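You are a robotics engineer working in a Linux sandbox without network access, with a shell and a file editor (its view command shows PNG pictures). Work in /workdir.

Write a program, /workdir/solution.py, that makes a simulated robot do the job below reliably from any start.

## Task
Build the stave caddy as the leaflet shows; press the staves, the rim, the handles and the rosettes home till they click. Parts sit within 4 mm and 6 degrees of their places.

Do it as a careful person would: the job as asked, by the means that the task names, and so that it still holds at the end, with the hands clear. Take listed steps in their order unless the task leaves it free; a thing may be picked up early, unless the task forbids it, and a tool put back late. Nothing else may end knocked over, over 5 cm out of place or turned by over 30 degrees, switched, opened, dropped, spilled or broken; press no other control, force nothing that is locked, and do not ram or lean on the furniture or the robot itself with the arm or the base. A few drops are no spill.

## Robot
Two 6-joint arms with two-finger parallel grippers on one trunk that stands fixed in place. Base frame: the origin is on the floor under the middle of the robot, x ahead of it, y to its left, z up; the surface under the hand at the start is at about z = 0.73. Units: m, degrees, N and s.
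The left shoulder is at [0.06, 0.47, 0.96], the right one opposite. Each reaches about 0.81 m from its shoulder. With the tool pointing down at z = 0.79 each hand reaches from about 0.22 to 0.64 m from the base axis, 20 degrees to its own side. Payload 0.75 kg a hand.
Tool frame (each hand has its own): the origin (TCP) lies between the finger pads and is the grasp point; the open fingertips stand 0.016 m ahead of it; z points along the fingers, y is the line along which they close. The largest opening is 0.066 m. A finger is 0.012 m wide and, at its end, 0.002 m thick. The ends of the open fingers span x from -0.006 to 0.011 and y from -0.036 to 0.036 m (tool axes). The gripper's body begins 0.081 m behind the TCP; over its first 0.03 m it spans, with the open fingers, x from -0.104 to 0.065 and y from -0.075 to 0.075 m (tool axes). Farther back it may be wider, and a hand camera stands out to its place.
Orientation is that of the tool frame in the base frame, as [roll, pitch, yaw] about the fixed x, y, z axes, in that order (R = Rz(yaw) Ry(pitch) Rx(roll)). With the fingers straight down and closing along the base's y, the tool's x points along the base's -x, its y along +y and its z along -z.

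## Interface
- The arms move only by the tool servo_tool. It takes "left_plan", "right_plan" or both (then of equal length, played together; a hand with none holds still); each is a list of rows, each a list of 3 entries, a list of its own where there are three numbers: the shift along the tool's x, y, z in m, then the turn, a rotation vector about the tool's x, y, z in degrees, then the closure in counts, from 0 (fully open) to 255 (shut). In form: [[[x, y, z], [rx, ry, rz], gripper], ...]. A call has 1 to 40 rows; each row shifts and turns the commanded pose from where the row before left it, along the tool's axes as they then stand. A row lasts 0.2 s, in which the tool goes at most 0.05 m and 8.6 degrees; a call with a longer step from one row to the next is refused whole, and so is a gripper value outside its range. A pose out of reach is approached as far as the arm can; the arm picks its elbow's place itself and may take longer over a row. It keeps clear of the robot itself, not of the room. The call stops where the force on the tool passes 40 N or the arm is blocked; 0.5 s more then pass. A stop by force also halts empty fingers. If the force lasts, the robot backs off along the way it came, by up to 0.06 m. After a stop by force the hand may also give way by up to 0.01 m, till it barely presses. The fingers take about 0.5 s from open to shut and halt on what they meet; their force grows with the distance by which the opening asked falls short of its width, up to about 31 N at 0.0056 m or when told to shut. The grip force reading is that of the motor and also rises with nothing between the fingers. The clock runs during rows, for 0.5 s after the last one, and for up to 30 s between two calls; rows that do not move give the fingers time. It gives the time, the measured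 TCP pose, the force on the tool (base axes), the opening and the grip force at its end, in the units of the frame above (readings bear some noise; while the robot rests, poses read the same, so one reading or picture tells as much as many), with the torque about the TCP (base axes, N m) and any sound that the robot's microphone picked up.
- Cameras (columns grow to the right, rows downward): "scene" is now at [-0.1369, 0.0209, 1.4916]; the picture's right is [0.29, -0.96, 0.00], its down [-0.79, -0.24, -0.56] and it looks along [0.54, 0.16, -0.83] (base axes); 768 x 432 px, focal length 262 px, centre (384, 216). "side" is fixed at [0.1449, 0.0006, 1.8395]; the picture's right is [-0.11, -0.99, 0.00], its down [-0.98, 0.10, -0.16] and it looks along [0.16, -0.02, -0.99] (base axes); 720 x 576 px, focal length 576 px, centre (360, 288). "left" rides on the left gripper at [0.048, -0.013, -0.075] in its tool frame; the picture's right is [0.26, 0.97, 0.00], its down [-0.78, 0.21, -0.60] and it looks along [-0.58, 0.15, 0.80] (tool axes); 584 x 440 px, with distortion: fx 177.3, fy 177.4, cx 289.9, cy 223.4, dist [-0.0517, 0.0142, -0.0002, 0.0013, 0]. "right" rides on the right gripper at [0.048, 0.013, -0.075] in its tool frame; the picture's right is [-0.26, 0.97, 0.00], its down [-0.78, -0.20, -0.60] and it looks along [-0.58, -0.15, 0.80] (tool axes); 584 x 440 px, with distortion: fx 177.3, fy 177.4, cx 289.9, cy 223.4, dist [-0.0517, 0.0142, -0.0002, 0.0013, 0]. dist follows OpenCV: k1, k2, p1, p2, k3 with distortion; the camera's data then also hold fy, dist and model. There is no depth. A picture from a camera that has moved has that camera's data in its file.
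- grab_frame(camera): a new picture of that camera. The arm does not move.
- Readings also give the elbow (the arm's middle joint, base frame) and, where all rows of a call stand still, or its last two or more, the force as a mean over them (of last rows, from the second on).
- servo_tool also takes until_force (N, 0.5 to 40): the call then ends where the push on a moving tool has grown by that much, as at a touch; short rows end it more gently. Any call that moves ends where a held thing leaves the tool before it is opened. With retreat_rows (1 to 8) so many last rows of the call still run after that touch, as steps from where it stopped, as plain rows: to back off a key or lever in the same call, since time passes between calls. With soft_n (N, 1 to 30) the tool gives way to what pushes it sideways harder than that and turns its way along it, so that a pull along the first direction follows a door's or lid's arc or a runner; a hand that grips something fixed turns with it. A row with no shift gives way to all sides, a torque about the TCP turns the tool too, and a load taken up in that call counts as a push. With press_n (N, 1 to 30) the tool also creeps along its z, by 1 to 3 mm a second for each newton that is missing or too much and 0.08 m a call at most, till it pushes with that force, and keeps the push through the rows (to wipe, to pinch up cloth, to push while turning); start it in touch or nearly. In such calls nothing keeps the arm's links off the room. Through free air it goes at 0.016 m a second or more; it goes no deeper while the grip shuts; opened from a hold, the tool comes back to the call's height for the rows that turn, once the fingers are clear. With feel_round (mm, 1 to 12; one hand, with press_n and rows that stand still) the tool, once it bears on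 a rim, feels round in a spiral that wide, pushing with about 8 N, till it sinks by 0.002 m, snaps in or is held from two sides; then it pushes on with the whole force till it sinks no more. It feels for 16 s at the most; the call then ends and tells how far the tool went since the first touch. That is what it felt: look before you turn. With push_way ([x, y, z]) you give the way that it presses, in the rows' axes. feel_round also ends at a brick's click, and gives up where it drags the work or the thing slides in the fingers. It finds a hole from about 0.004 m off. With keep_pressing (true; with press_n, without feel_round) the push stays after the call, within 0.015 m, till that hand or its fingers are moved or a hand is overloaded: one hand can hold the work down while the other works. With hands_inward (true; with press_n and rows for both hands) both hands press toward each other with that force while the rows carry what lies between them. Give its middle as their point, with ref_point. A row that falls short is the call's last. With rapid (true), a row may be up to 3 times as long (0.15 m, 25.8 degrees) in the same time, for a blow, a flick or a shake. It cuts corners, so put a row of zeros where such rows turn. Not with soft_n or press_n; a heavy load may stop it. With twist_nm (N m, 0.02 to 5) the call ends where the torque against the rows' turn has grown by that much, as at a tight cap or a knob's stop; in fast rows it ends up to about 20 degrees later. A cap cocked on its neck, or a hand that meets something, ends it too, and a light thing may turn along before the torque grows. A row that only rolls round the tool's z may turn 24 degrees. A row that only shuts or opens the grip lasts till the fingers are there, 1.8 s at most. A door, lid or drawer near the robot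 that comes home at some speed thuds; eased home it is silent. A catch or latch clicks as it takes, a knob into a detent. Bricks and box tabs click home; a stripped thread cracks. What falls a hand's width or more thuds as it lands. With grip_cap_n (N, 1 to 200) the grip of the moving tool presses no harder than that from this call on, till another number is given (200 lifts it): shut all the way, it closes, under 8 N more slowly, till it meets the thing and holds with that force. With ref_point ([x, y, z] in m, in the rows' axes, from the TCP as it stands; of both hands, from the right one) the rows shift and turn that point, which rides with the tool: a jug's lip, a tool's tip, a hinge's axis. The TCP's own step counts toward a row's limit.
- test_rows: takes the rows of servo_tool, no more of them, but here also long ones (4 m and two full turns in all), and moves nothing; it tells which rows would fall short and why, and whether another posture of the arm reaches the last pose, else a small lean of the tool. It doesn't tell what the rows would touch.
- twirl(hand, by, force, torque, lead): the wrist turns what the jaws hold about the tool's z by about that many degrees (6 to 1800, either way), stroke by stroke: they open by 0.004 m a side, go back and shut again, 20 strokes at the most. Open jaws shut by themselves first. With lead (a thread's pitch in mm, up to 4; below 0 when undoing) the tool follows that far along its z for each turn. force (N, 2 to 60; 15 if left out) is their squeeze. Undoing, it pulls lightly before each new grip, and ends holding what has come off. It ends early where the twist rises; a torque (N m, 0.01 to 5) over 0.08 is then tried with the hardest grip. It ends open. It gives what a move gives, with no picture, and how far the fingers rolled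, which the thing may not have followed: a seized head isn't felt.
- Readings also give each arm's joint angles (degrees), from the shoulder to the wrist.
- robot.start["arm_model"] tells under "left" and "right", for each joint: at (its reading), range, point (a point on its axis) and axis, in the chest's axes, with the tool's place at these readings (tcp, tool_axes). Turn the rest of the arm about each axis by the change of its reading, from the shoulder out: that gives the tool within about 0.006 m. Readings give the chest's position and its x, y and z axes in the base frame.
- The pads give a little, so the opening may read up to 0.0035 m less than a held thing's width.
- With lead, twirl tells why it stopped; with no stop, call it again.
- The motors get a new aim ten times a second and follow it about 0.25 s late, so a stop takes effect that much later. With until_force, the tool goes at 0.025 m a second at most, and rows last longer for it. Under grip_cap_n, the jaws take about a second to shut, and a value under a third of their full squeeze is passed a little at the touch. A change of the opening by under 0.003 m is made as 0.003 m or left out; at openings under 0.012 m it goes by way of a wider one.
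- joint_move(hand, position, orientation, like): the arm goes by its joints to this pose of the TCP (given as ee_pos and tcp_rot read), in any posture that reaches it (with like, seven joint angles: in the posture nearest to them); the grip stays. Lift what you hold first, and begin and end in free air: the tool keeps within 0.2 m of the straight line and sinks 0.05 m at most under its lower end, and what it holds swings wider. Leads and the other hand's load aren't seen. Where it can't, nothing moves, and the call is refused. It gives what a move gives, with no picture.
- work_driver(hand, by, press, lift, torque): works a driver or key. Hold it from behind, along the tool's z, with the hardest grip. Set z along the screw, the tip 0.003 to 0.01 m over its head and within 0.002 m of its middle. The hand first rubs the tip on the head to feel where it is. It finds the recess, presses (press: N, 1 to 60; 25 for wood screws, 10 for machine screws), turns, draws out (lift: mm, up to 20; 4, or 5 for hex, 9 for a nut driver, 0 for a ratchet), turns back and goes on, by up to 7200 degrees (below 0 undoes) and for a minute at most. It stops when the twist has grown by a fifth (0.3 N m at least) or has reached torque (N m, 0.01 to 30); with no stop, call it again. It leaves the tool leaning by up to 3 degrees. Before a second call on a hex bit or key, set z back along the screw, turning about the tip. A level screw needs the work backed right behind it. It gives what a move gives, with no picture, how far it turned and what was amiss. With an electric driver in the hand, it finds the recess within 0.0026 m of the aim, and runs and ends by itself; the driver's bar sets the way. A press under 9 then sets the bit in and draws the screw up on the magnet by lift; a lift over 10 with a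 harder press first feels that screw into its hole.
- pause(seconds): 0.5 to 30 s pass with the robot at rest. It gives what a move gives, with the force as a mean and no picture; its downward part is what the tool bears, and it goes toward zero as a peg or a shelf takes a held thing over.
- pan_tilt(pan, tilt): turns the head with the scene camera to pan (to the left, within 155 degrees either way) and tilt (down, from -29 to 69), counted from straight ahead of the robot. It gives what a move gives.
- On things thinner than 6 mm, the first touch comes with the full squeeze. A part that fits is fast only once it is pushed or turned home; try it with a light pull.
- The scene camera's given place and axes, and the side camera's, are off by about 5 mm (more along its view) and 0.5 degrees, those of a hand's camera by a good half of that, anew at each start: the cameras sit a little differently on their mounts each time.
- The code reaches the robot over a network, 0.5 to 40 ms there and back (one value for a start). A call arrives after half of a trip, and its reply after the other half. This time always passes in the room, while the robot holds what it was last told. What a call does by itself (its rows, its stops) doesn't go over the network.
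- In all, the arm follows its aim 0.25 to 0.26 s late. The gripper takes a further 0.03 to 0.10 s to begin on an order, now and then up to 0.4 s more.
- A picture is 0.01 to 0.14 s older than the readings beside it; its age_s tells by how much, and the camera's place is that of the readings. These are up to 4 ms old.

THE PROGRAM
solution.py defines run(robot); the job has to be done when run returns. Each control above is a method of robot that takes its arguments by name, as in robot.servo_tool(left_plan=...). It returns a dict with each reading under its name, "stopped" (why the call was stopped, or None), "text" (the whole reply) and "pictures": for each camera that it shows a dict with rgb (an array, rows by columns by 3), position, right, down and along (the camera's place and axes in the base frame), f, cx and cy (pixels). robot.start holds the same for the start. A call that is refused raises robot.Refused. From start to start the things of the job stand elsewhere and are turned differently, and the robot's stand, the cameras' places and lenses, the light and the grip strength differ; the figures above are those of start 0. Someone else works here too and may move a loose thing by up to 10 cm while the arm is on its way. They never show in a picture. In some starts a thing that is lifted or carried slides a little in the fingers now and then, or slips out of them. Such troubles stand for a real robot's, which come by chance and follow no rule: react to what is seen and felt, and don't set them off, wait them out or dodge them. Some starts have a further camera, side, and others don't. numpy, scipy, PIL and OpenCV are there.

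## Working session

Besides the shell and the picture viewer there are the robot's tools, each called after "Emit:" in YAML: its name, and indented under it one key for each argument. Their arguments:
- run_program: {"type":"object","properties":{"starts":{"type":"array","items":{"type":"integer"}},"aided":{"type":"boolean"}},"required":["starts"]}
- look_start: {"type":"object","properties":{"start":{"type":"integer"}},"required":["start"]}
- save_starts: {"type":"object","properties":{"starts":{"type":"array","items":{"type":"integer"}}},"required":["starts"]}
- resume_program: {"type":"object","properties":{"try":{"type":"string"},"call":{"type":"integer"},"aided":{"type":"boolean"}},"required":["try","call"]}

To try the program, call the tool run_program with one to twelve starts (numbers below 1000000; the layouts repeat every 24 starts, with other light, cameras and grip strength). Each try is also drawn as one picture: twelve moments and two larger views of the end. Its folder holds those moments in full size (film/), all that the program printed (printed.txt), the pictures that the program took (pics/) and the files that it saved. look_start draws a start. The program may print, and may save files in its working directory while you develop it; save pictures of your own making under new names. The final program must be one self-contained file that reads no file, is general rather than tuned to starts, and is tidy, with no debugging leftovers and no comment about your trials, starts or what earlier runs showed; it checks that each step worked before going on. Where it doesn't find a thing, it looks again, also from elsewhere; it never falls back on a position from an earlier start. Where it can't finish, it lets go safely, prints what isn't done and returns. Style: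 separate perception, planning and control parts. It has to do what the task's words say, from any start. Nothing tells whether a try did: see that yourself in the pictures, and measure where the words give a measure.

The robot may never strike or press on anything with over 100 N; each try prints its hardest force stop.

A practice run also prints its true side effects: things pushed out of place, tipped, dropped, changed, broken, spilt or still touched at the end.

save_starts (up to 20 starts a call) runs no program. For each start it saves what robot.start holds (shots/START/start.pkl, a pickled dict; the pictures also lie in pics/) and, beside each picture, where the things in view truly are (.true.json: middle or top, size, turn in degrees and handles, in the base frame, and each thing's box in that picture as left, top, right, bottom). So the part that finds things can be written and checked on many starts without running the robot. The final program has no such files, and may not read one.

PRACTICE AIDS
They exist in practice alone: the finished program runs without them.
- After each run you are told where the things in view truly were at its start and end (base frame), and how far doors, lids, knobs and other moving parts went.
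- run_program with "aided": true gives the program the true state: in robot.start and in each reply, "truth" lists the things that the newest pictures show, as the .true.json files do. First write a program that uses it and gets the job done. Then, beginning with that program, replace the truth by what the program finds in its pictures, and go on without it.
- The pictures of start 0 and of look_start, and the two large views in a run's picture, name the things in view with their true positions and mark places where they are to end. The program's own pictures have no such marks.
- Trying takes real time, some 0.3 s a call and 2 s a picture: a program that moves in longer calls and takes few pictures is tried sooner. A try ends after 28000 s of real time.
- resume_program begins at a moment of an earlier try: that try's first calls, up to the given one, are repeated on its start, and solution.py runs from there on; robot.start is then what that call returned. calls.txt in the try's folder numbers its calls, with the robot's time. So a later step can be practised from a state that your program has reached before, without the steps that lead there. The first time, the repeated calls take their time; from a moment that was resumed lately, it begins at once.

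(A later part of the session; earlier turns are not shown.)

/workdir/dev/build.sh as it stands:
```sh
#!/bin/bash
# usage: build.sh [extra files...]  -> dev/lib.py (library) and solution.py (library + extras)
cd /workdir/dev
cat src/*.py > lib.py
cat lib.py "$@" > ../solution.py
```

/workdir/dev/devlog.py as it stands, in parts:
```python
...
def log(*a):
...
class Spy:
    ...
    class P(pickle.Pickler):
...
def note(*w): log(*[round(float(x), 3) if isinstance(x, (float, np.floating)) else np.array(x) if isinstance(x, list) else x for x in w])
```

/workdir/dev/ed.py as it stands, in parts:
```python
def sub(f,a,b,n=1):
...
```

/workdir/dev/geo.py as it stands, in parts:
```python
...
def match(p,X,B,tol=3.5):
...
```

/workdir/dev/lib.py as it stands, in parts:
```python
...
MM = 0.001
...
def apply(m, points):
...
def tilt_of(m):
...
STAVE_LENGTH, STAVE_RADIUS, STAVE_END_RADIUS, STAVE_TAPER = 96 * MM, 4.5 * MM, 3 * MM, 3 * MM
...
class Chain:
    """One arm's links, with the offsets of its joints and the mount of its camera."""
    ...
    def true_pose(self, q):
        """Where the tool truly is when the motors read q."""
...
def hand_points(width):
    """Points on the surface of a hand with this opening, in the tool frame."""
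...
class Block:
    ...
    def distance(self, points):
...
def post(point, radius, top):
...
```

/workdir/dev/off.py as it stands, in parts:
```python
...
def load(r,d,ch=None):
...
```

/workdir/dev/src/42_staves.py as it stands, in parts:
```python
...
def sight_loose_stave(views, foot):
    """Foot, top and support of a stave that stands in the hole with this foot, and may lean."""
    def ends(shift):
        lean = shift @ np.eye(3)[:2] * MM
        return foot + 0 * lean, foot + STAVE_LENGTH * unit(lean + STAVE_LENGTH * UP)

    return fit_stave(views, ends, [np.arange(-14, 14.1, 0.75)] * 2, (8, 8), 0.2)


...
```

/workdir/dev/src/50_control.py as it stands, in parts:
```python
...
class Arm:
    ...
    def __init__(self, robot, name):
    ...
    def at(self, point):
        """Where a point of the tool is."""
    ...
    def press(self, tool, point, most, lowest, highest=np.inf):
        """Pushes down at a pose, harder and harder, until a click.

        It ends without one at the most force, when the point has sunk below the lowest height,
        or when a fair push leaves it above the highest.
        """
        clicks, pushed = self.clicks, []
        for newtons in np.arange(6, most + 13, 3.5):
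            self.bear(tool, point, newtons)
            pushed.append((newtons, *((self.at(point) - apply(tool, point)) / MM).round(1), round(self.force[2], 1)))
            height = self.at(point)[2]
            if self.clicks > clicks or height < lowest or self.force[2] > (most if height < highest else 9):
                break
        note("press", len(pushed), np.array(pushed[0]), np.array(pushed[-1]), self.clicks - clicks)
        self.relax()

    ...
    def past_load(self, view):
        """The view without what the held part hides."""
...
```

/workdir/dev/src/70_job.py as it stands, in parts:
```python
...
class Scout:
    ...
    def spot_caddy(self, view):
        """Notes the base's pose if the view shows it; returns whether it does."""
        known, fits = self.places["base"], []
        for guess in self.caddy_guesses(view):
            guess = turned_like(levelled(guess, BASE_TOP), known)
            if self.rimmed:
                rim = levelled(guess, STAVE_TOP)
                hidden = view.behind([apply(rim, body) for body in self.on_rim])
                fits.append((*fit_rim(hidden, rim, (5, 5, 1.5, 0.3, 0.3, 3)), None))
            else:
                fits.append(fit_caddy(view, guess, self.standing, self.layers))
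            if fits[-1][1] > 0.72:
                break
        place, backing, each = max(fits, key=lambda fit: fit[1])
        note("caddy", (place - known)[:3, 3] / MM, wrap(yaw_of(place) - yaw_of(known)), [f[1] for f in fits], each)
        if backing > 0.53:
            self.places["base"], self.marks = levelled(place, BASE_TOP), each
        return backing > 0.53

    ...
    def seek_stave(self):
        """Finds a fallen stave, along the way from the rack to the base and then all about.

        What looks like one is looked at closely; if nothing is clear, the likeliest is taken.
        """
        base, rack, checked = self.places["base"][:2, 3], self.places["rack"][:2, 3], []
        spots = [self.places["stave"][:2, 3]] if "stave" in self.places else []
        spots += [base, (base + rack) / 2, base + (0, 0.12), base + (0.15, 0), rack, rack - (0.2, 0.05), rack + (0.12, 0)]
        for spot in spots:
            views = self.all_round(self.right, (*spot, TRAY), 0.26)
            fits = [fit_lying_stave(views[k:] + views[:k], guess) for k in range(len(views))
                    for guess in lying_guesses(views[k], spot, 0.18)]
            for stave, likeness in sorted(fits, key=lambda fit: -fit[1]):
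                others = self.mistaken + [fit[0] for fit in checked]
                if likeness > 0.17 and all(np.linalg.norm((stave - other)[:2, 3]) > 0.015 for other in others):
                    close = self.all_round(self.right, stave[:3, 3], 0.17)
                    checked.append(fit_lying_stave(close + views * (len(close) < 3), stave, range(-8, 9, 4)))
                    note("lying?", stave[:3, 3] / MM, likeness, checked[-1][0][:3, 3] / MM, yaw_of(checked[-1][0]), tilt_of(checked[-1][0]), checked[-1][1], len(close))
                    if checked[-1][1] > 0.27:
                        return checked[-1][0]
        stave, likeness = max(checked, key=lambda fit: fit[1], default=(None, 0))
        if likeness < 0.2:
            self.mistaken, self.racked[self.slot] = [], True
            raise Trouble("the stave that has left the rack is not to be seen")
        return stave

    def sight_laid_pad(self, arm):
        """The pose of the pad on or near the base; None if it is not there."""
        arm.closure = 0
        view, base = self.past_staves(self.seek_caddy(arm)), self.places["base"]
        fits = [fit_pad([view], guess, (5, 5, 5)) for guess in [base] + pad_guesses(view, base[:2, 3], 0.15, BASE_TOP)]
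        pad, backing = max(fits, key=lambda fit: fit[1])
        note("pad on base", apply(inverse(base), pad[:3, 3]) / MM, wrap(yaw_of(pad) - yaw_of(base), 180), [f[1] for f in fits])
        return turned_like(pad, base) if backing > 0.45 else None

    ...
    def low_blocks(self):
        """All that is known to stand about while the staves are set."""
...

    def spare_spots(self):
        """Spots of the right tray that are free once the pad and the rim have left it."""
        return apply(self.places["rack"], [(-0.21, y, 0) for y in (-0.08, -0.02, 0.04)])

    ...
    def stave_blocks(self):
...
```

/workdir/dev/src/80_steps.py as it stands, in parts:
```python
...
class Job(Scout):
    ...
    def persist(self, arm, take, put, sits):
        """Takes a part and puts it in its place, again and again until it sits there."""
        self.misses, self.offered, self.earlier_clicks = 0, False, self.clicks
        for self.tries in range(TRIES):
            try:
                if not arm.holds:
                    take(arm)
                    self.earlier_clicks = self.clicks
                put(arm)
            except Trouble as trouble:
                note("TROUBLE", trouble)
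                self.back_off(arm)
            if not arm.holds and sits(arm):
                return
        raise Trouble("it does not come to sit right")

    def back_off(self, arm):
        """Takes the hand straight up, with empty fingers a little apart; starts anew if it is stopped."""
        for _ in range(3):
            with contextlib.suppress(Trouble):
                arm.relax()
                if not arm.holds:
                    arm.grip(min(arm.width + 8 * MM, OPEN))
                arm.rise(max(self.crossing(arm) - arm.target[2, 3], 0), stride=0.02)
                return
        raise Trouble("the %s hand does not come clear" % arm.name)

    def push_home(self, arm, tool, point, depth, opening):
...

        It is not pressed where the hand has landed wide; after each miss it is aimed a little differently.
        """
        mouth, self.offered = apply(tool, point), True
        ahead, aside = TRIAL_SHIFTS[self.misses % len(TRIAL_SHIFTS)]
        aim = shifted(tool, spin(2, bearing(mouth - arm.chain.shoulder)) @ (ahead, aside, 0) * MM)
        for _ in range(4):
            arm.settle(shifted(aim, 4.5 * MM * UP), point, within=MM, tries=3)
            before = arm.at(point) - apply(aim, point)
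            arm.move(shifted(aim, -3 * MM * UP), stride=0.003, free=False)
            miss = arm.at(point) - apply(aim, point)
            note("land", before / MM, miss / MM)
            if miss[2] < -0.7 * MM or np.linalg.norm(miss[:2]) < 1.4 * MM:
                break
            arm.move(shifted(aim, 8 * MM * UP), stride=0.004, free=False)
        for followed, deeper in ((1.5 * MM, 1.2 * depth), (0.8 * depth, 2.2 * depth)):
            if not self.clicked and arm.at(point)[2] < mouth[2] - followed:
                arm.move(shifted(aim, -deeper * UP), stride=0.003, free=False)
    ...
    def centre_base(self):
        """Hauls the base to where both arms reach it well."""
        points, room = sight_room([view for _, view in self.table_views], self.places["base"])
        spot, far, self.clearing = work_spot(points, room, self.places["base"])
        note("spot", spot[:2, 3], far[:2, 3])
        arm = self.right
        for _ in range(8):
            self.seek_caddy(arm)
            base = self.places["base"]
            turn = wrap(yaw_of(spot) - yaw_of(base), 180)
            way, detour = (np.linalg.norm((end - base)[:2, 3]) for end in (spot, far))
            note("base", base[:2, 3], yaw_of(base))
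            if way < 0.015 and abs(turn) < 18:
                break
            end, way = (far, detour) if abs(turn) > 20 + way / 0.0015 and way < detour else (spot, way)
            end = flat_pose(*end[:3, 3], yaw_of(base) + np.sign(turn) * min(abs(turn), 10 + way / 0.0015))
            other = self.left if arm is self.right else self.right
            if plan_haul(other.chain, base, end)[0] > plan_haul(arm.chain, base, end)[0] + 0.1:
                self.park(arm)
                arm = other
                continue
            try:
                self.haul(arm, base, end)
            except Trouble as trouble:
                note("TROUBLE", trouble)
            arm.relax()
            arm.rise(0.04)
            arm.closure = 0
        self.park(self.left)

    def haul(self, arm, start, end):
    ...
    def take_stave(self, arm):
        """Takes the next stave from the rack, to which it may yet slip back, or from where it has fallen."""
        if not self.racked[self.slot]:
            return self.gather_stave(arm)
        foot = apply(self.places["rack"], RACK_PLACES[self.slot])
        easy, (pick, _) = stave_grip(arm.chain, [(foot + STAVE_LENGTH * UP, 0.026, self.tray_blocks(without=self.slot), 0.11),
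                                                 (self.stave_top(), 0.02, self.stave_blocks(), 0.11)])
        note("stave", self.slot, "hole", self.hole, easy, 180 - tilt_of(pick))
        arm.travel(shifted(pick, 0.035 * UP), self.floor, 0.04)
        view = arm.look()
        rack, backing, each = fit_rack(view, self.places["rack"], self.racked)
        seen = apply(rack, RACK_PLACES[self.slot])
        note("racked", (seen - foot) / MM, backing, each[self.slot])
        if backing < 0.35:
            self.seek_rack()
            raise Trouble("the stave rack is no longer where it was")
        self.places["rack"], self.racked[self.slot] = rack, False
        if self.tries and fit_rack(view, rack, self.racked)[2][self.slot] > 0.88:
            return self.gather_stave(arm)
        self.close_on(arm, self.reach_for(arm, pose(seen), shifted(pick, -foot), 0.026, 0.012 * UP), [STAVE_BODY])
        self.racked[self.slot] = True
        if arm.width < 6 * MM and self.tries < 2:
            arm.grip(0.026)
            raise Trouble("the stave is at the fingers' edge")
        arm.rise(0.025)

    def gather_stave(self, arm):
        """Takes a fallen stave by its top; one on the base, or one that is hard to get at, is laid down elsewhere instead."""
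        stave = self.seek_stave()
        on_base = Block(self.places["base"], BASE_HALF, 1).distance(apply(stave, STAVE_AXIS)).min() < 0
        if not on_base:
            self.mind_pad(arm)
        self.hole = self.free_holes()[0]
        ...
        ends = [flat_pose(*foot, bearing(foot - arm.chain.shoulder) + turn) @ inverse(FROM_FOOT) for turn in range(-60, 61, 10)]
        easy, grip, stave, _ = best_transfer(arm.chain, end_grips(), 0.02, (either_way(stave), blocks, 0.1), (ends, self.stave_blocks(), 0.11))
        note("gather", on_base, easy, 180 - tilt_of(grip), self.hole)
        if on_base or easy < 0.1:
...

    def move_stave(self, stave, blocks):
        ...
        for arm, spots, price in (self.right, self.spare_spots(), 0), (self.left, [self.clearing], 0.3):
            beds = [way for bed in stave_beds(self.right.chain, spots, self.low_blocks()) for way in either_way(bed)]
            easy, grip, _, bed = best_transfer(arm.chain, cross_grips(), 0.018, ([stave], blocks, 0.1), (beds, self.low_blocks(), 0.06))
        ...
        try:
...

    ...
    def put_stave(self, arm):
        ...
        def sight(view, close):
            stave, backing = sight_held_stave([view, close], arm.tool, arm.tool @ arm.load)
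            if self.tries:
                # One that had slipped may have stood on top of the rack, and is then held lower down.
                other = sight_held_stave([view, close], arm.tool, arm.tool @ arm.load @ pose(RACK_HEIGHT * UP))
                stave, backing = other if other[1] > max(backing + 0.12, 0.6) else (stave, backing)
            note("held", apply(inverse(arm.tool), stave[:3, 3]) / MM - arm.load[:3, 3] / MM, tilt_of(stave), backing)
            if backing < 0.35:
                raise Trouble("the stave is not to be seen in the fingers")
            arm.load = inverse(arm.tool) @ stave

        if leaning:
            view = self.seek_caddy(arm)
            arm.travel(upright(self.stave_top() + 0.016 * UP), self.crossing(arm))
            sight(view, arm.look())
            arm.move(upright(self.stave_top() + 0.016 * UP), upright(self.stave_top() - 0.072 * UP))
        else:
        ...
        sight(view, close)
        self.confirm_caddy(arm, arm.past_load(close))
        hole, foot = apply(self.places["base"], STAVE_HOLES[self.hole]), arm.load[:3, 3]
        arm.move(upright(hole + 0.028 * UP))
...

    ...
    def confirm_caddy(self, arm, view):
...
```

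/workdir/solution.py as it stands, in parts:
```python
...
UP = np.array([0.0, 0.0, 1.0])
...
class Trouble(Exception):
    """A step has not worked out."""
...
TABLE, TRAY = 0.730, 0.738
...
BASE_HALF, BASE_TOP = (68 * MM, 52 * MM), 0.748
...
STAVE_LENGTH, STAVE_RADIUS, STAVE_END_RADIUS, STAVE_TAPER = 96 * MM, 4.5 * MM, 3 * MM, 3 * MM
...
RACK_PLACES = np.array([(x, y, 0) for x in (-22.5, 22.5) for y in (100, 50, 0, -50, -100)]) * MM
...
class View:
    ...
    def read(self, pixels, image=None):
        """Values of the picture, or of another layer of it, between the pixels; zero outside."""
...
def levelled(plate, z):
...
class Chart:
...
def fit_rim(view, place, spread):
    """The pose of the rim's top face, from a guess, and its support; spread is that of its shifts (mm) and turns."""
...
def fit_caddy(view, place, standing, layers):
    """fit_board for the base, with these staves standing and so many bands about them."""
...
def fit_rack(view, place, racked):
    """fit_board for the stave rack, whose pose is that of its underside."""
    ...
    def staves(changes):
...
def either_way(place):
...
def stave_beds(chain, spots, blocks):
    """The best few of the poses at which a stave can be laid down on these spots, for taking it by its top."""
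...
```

```bash
cd /workdir/runs; sed -n '/^\[319\]/,/^\[340\]/p' 078_start110/log.txt | cut -c1-190; echo; sed -n '/^\[262\]/,/^\[280\]/p' 078_start112/log.txt | cut -c1-190; echo; sed -n '/^\[184\]/,/^\[256\]/p' 078_start109/log.txt | cut -c1-190; ls /workdir/start0/pics /workdir/shots 2>/dev/null | head -20
```

```text
[319] picked 0.007 [ 2.13  0.05 -6.37] [ 0.3 -2.7  6.1]
[322] caddy [ 0.23 -0.66 -0.  ] -0.648 [0.91] [0.   0.   0.95 0.95 0.59 0.87 0.88 0.   0.   1.  ]
[324] held [-5.33  4.48  6.74] 5.966 0.377
[326] held [ 2.01 -0.17 -2.72] 4.411 0.433
[326] caddy [-1.34  1.27  0.  ] 0.62 [0.33 0.35] [0.   0.91 0.76 0.   0.   0.45 0.3  0.   1.   0.  ]
[328] caddy [-0.38  0.46 -0.  ] 0.491 [0.98] [0.95 1.   1.   1.   0.83 1.   1.   1.   1.   1.  ]
[328] TROUBLE the base is no longer where it was
[330] checkpoint trouble
[332] caddy [ 0.09 -0.23 -0.  ] 0.094 [1.] [0. 1. 1. 1. 0. 1. 1. 1. 1. 1.]
[334] held [ 3.14  0.96 -4.35] 1.996 0.744
[336] held [-0.    0.05 -0.03] 1.037 0.759
[336] caddy [-0.99  1.91  0.  ] 0.34 [0.23 0.23] [0.   0.76 0.33 0.   0.   0.   0.   0.   1.   0.  ]
[338] caddy [ 0.75 -0.11 -0.  ] -0.265 [0.99] [0.   0.   1.   1.   0.61 1.   1.   0.   0.   1.  ]
[338] TROUBLE the base is no longer where it was
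[340] checkpoint trouble


[184] held [ 1.88  0.34 -0.64] 2.898 0.206
[184] TROUBLE the stave is not to be seen in the fingers
[187] checkpoint trouble
[187] stave 1 hole 4 0.854 15.0
[189] racked [-0.4   0.02  0.  ] 0.71 0.031
[189] checkpoint seek
[245] lying? [ 475.82 -396.56  751.72] 0.184 [ 476.31 -396.85  750.23] 84.865 6.08 0.159 4
[253] TRUTH lying [([0.298, -0.172, 0.734], 105.0, 90)] offset [ 0. -0.]
[253] TROUBLE the stave that has left the rack is not to be seen
[256] checkpoint trouble
/workdir/shots:
0
1
10
1001
11
12
124
13
14
15
16
17
18
19
2
20
21
22
23
```

```bash
cd /workdir/dev; grep -n "note(\|checkpoint(" src/*.py | grep -v "^src/[0-9a-z_]*.py:[0-9]*: *\(note\|checkpoint\)(" ; grep -n "as trouble" -A1 src/*.py; grep -n "note(" src/[1-4]*.py | cut -c1-150; python -m pyflakes --version; python -m pycodestyle --version; grep -n "self.marks\|self.caught\b" src/*.py | cut -c1-140
```

```text
src/00_head.py:21:def note(*words):
src/80_steps.py:32:            except Trouble as trouble:
src/80_steps.py-33-                note("TROUBLE", trouble)
--
src/80_steps.py:121:            except Trouble as trouble:
src/80_steps.py-122-                note("TROUBLE", trouble)
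--
src/90_run.py:11:        except (Trouble, robot.Refused) as trouble:
src/90_run.py-12-            print("Stopped, as %s. Not done: %s." % (trouble, ", ".join(name for name, _ in steps[done:])))
src/20_view.py:180:    note("fingers", [round(f[0]) for f in fits])
src/40_edges.py:195:    note("load", change, [support(f[1]) for f in fits])
src/44_bands.py:117:    note("held band", best, contrast)
src/44_bands.py:154:    note("band on", best, likeness, scores.max(), [a[1] for a in askew])
src/47_handle.py:25:    note("held handle", change, support(marks))
src/47_handle.py:160:    note("held rosette", change, support(marks), view.width)
src/70_job.py:26:        self.floor, self.on_rim, self.caught, self.offered = SAFE_HEIGHT, [], None, False
src/70_job.py:164:            self.places["base"], self.marks = levelled(place, BASE_TOP), each
src/80_steps.py:382:            note("in hole?", (top - self.stave_top()) / MM, backing, self.marks[self.hole])
src/80_steps.py:408:        if self.caught is not None:
src/80_steps.py:409:            return self.free_band(arm, *plan_hooking(arm.chain, self.caught, self.stave_blocks(), ends)[1:3])
src/80_steps.py:548:            self.caught = None if sits else band
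python3.13: No module named pyflakes
python3.13: No module named pycodestyle
```

```bash
cd /workdir/dev; cat > tr.py <<'EOF'
# usage: tr.py RUN name : prints changes of true poses
import pickle,sys,glob,numpy as np
r=sorted(glob.glob('/workdir/runs/%s*'%sys.argv[1]))[0]; R=pickle.load(open(r+'/rec.pkl','rb')); seen=[]
lo,hi=(int(a) for a in sys.argv[3:5]) if len(sys.argv)>3 else (0,9999)
for d in R['views']:
    for t in d['truth'] or []:
        if sys.argv[2] in t['name']:
            k=np.r_[np.array(t['centre'])*1000/3,t['tilt']/3]
            if not any(np.abs(k-s).max()<1 for s in seen):
                seen.append(k)
                if lo<=d['n']<=hi: print(d['n'],t['centre'],t['yaw'],t['tilt'])
EOF
python tr.py 078_start112 stave 140 400; awk -F'[][]' '$2>=236 && $2<=278' ../runs/078_start112/log.txt | cut -c1-150; echo; python tr.py 078_start113 stave 140 360;  python tr.py 078_start116 stave 440 700
```

```text
143 [0.343, -0.05, 0.766] -127.0 90
188 [0.339, -0.352, 0.742] 110.0 90
206 [0.53, -0.273, 0.786] -90.0 7
216 [0.331, -0.152, 0.913] -121.0 50
216 [0.532, -0.268, 0.785] -103.0 13
218 [0.275, -0.056, 0.893] -24.0 2
220 [0.274, -0.054, 0.806] -24.0 2
235 [0.315, -0.025, 0.893] -24.0 2
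237 [0.314, -0.024, 0.824] -25.0 2
252 [0.279, -0.06, 0.785] -29.0 6
270 [0.278, -0.056, 0.784] -28.0 0
[237] held [-5.57 -1.11  5.48] 3.384 0.625
[237] caddy [0.09 0.26 0.01] 0.298 [0.89] [0.86 0.   0.95 0.89 0.   0.   0.   0.   0.95 0.8 ]
[243] land [-0.11  0.03  2.47] [-0.27  0.25 -1.67]
[247] press 2 [  6.    4.8  -3.4 -11.1  15.6] [  9.5   9.5  -6.7 -14.3  17. ] 0
[248] try -0.4 0 [-0.11  0.03  2.47] [-0.27  0.25 -1.67] [  9.37  -6.45 -13.84] [ 1.9  2.6 -0.8]
[252] caddy [ 1.84  0.01 -0.  ] -0.539 [0.9] [0.68 1.   0.78 1.   0.94 0.95 0.85 1.   1.   0.86]
[254] caddy [-0.64  0.1  -0.  ] 0.119 [0.9] [0.63 1.   0.66 1.   1.   1.   1.   0.86 1.   0.9 ]
[254] in hole? [ 2.68 -8.43  0.59] 0.706 0.626
[266]    >> heard: snap
[266] press 5 [ 6.  -0.4 -0.1  1.8  8.5] [20.  -0.2  0.5  0.6 20.6] 1
[268] tapped True 1 0
[270] caddy [-0.05  0.28 -0.  ] 0.007 [0.87] [0.86 1.   0.57 0.75 1.   0.91 0.89 0.94 1.   0.82]
[270] pad on base [-1.7   0.63  0.  ] -1.026 [0.61 0.64 0.14 0.1 ]
[270] checkpoint stave
[270] stave 2 hole 9 1.0 15.0
[272] racked [-0.09  0.12  0.  ] 0.677 0.312
[274] reached [0.45 0.33 0.04]
[275] closed 0.0
[275] TROUBLE it is not in the fingers
[278] checkpoint trouble
[278] checkpoint seek

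146 [0.384, -0.283, 0.756] -91.0 90
266 [0.387, -0.281, 0.756] -91.0 90
266 [0.433, -0.329, 0.786] -91.0 0
266 [0.432, -0.379, 0.786] -91.0 0
266 [0.431, -0.429, 0.786] -93.0 0
266 [0.43, -0.479, 0.786] -91.0 0
266 [0.474, -0.277, 0.786] -92.0 9
266 [0.485, -0.323, 0.785] -105.0 13
266 [0.477, -0.38, 0.786] -91.0 0
266 [0.476, -0.43, 0.786] -91.0 0
266 [0.475, -0.48, 0.786] -91.0 0
445 [0.568, -0.313, 0.786] -87.0 12
684 [0.57, -0.304, 0.786] -92.0 9
```

```bash
cd /workdir/dev; grep -h "\] racked" ../runs/07[345]*/log.txt | awk '{print $NF}' | sort -n | awk '{a[NR]=$1} END{print NR; for(i=1;i<=30;i++) printf "%s ", a[i]; print "";print a[int(NR*0.25)],a[int(NR/2)]}'; sed -n 1,50p src/40_edges.py
```

```text
254
0.002 0.009 0.011 0.013 0.025 0.026 0.027 0.029 0.03 0.031 0.033 0.066 0.072 0.074 0.089 0.1 0.136 0.138 0.153 0.159 0.173 0.191 0.203 0.206 0.211 0.263 0.278 0.299 0.334 0.335 
0.55 0.683


# ======================================================================================
# Perception: outlines
# ======================================================================================

def edge_strength(view, points, tangents):
    """How clearly an edge runs through each point along its tangent (-1 to 1), and whether it shows."""
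    if "edges" not in view.cache:
        fine = cv2.resize(np.log(view.rgb + 25), None, fx=2, fy=2, interpolation=cv2.INTER_CUBIC)
        fine = cv2.GaussianBlur(fine, (0, 0), 0.9)
        gx, gy = cv2.Sobel(fine, cv2.CV_32F, 1, 0) / 4, cv2.Sobel(fine, cv2.CV_32F, 0, 1) / 4
        view.cache["edges"] = np.dstack([(gx * gx).mean(2), (gx * gy).mean(2), (gy * gy).mean(2)])
    pixels = view.project(points)
    tx, ty = np.moveaxis(unit(view.project(points + tangents * MM) - pixels), -1, 0)
    xx, xy, yy = np.moveaxis(view.read(2 * pixels + 0.5, view.cache["edges"]), -1, 0)
    along = np.sqrt(np.maximum(xx * tx * tx + 2 * xy * tx * ty + yy * ty * ty, 0))
    across = np.sqrt(np.maximum(xx + yy - along * along, 0))
    shown = view.read(pixels, view.free) > 0.99
    return shown * (across - along) / (across + 0.06), shown


def cord_edges(view, centres, tangents, radius, flat=None):
    """Edge strengths on both sides of a round cord, or of one drawn out by the vector flat."""
    side = unit(np.cross(tangents, centres - view.eye))
    offset = radius * side
    if flat is not None:
        offset = offset + np.sign((side * flat).sum(-1, keepdims=True)) * flat
    return edge_strength(view, np.stack([centres + offset, centres - offset]), tangents)


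def rod_score(views, feet, tops, count=8):
    """How clearly the views show both sides of staves that run from these feet to these tops."""
    shares = np.linspace(0, 1, count)[:, None]
    centres = feet[..., None, :] + shares * (tops - feet)[..., None, :]
    total, weight = 0.0, 0.0
    for view in views:
        strength, shown = cord_edges(view, centres, unit(tops - feet)[..., None, :], STAVE_RADIUS)
        sides = strength.sum(-1)
        total = total + 0.5 * sides.mean(0) + 0.5 * sides.min(0)
        weight = weight + shown.sum(-1).mean(0)
    return total / np.maximum(weight, 0.7 * count)


def standing_score(views, places, low, high):
    """rod_score for upright staves, between two heights."""
    flat = np.asarray(places)[..., :3] * [1, 1, 0]
    return rod_score(views, flat + low * UP, flat + high * UP)
```

```bash
cd /workdir/dev; cat > /tmp/z.py <<'EOF'
from lib import *
import pickle
np.set_printoptions(suppress=True,linewidth=220,precision=1)
R=pickle.load(open('/workdir/runs/078_start112/rec.pkl','rb'))
d=[d for d in R['views'] if d['n']>200][0]; ch=Chain('right'); ch.offsets=d['offsets']
b=post(np.array([0.525,-0.275,0.738]),STAVE_RADIUS,0.834)
for nt in R['notes']:
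    if nt[0]=='send' and 204<=nt[1]<=216:
        aims=nt[3]; trail=nt[4]-nt[5]
        for a in list(aims):
            T=ch.true_pose(a-trail); P=hand_points(0.04); dd=b.distance(apply(T,P))
            if dd.min()<0.03: print(nt[1],T[:3,3]/MM,round(180-tilt_of(T)),round(dd.min()/MM,1),P[dd.argmin()]/MM)
EOF
./py /tmp/z.py | head -30
```

```text
205 [ 392.3 -331.4  830.9] 33 11.8 [-104.     7.2  -81. ]
205 [ 393.6 -330.8  801.1] 33 -0.1 [-104.     7.2  -94. ]
207 [ 386.5 -332.7  786.1] 35 -0.9 [-104.     7.2 -107. ]
207 [ 380.8 -334.4  773.5] 37 -2.8 [-104.     7.2 -120. ]
208 [ 384.7 -333.3  776.2] 36 -1.1 [-104.     7.2 -120. ]
209 [ 383.2 -334.4  777.2] 36 -2.8 [-104.     7.2 -120. ]
210 [ 382.1 -335.   773.9] 37 -3.3 [-104.     7.2 -120. ]
211 [ 383.6 -334.1  768.4] 37 -2.4 [-104.     7.2 -120. ]
211 [ 383.7 -333.8  763.3] 37 -2.2 [-104.     7.2 -120. ]
212 [ 383.1 -334.4  761.5] 37 -2.9 [-104.     7.2 -120. ]
212 [ 382.2 -334.9  759.2] 37 -3.8 [-104.     7.2 -120. ]
212 [ 381.7 -335.   757. ] 37 -3.6 [-104.     7.2 -120. ]
214 [ 382.3 -334.5  765.9] 36 -2.0 [-104.     7.2 -120. ]
214 [ 382.3 -334.5  775.9] 36 -2.3 [-104.     7.2 -120. ]
214 [ 382.3 -334.5  785.8] 36 -2.8 [-104.     7.2 -120. ]
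214 [ 382.3 -334.5  795.8] 36 -3.0 [-104.     7.2 -120. ]
215 [ 382.  -336.2  836.9] 36 20.2 [-104.     7.2  -81. ]
```

```bash
cd /workdir/dev; cat > /tmp/e.py <<'EOF'
from ed import *
sub("80_steps.py",'''            except Trouble as trouble:
                note("TROUBLE", trouble)
                self.back_off(arm)''','''            except Trouble:
                self.back_off(arm)''')
sub("80_steps.py",'''            try:
                self.haul(arm, base, end)
            except Trouble as trouble:
                note("TROUBLE", trouble)
''','''            with contextlib.suppress(Trouble):
                self.haul(arm, base, end)
''')
sub("80_steps.py",'''            before = arm.at(point) - apply(aim, point)
''','''            before = arm.at(point) - apply(aim, point)  # dev
''')
sub("50_control.py",'''        clicks, pushed = self.clicks, []
''','''        clicks = self.clicks
        pushed = []  # dev
''')
sub("50_control.py",'''round(self.force[2], 1)))
''','''round(self.force[2], 1)))  # dev
''')
sub("80_steps.py",", backing, self.marks[self.hole])",", backing)")
sub("70_job.py",'''                fits.append((*fit_rim(hidden, rim, (5, 5, 1.5, 0.3, 0.3, 3)), None))
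            else:
                fits.append(fit_caddy(view, guess, self.standing, self.layers))''','''                fits.append(fit_rim(hidden, rim, (5, 5, 1.5, 0.3, 0.3, 3)))
            else:
                fits.append(fit_caddy(view, guess, self.standing, self.layers)[:2])''')
sub("70_job.py","        place, backing, each = max(fits, key=lambda fit: fit[1])\n        note(\"caddy\"","        place, backing = max(fits, key=lambda fit: fit[1])\n        note(\"caddy\"")
sub("70_job.py","[f[1] for f in fits], each)","[f[1] for f in fits])")
sub("70_job.py",'''self.places["base"], self.marks = levelled(place, BASE_TOP), each''','''self.places["base"] = levelled(place, BASE_TOP)''')
# leaning hand
sub("80_steps.py",'''        self.confirm_caddy(arm, arm.past_load(close))
        hole, foot''','''        if leaning:
            self.spot_caddy(arm.past_load(close))
        else:
            self.confirm_caddy(arm, arm.past_load(close))
        hole, foot''')
# leaning racked stave
sub("80_steps.py",'''        if self.tries and fit_rack(view, rack, self.racked)[2][self.slot] > 0.88:
            return self.gather_stave(arm)
''','''        if self.tries:
            _, top, backing = sight_loose_stave([view], seen)
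            note("leans?", (top - seen) / MM, backing)
            if backing > 0.5:
                seen = top - STAVE_LENGTH * UP
            elif fit_rack(view, rack, self.racked)[2][self.slot] > 0.88:
                return self.gather_stave(arm)
''')
sub("42_staves.py","[np.arange(-14, 14.1, 0.75)] * 2, (8, 8), 0.2)","[np.arange(-24, 24.1, 0.75)] * 2, (10, 10), 0.2)")
sub("80_steps.py",'''(either_way(stave), blocks, 0.1), (ends, self.stave_blocks(), 0.11))
        note("gather"''','''(either_way(stave), blocks + self.rack_berth(), 0.1),
                                             (ends, self.stave_blocks(), 0.11))
        note("gather"''')
sub("80_steps.py","stave_beds(self.right.chain, spots, self.low_blocks())","stave_beds(self.right.chain, spots, self.low_blocks() + self.rack_berth())")
sub("70_job.py",'''    def spare_spots(self):''','''    def rack_berth(self):
        """The room that a hand which leans far has to leave the racked staves."""
        return [post(foot, 0.016, TRAY + STAVE_LENGTH + 0.005) for foot in apply(self.places["rack"], RACK_PLACES[self.racked])]

    def spare_spots(self):''')
sub("70_job.py",'''        spots += [base, (base + rack) / 2, base + (0, 0.12), base + (0.15, 0), rack, rack - (0.2, 0.05), rack + (0.12, 0)]
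''','''        between = (base + rack) / 2
        spots += [base, between, between - (0.15, 0), rack, base + (0, 0.12), base + (0.15, 0), rack - (0.2, 0.05), rack + (0.12, 0)]
''')
EOF
./py /tmp/e.py; cat >> devlog.py <<'EOF'
def _trouble(self, *a): Exception.__init__(self, *a); log("TROUBLE", *a)
Trouble.__init__ = _trouble
EOF
cat > final.py <<'EOF'
# builds the tidy ../solution.py from src/ and checks it for leftovers
import glob, re, ast, sys
text = "".join(open(f).read() for f in sorted(glob.glob("/workdir/dev/src/*.py")))
text = text.replace("def note(*words):\n    pass\n\n\n", "")
text = "".join(l for l in text.splitlines(True) if not re.match(r"\s*(note|checkpoint)\(", l) and not l.rstrip().endswith("# dev"))
tree = ast.parse(text)
names = [n for n in ast.walk(tree) if isinstance(n, ast.Name)]
loads = {n.id for n in names if isinstance(n.ctx, ast.Load)}
attrs = {n.attr for n in ast.walk(tree) if isinstance(n, ast.Attribute) and isinstance(n.ctx, ast.Load)}
import builtins
stores = {n.id for n in names if not isinstance(n.ctx, ast.Load)} | {n.name for n in ast.walk(tree) if isinstance(n, (ast.FunctionDef, ast.ClassDef, ast.ExceptHandler))} | {a.arg for a in ast.walk(tree) if isinstance(a, ast.arg)} | {(a.asname or a.name) for a in ast.walk(tree) if isinstance(a, ast.alias)}
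print("undefined:", sorted(loads - stores - set(dir(builtins))))
for f in ast.walk(tree):
    if isinstance(f, ast.FunctionDef):
        ns = [n for n in ast.walk(f) if isinstance(n, ast.Name)]
        used = {n.id for n in ns if isinstance(n.ctx, ast.Load)}
        un = ({n.id for n in ns} | {a.arg for a in f.args.args}) - used - {"_", "self", "eye"}
        if un: print("unused in", f.name, un)
        if f.name not in loads | attrs and not f.name.startswith("__") and f.name != "run": print("unused function", f.name)
    if isinstance(f, ast.Attribute) and not isinstance(f.ctx, ast.Load) and f.attr not in attrs: print("unused attribute", f.attr)
for n in tree.body:
    if isinstance(n, (ast.Assign, ast.Import, ast.ImportFrom)):
        for t in ast.walk(n):
            k = t.id if isinstance(t, ast.Name) and not isinstance(t.ctx, ast.Load) else (t.asname or t.name) if isinstance(t, ast.alias) else None
            if k and k not in loads: print("unused global", k)
for i, l in enumerate(text.splitlines(), 1):
    if len(l) > 140: print("long", i, len(l), l.strip()[:60])
print(len(text.splitlines()), "lines")
open(sys.argv[1] if len(sys.argv) > 1 else "/workdir/solution.py", "w").write(text)
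EOF
python final.py /tmp/final.py; ./build.sh devlog.py e30.py; python -c "import lib"
```

```text
undefined: []
unused function trial_of
unused in sight_held_handle {'marks'}
unused in haul {'merit'}
unused in take_stave {'easy', 'each'}
unused in take_band {'easy'}
unused in take_rim {'easy'}
unused in take_handle {'easy'}
unused global least_squares
unused global _
long 1097 142 caught = np.array(list(itertools.product(range(-9, 10, 3), r
long 1387 141 sides, beyond = (np.array([mean_along(edges, yaw, side * STA
3029 lines
```

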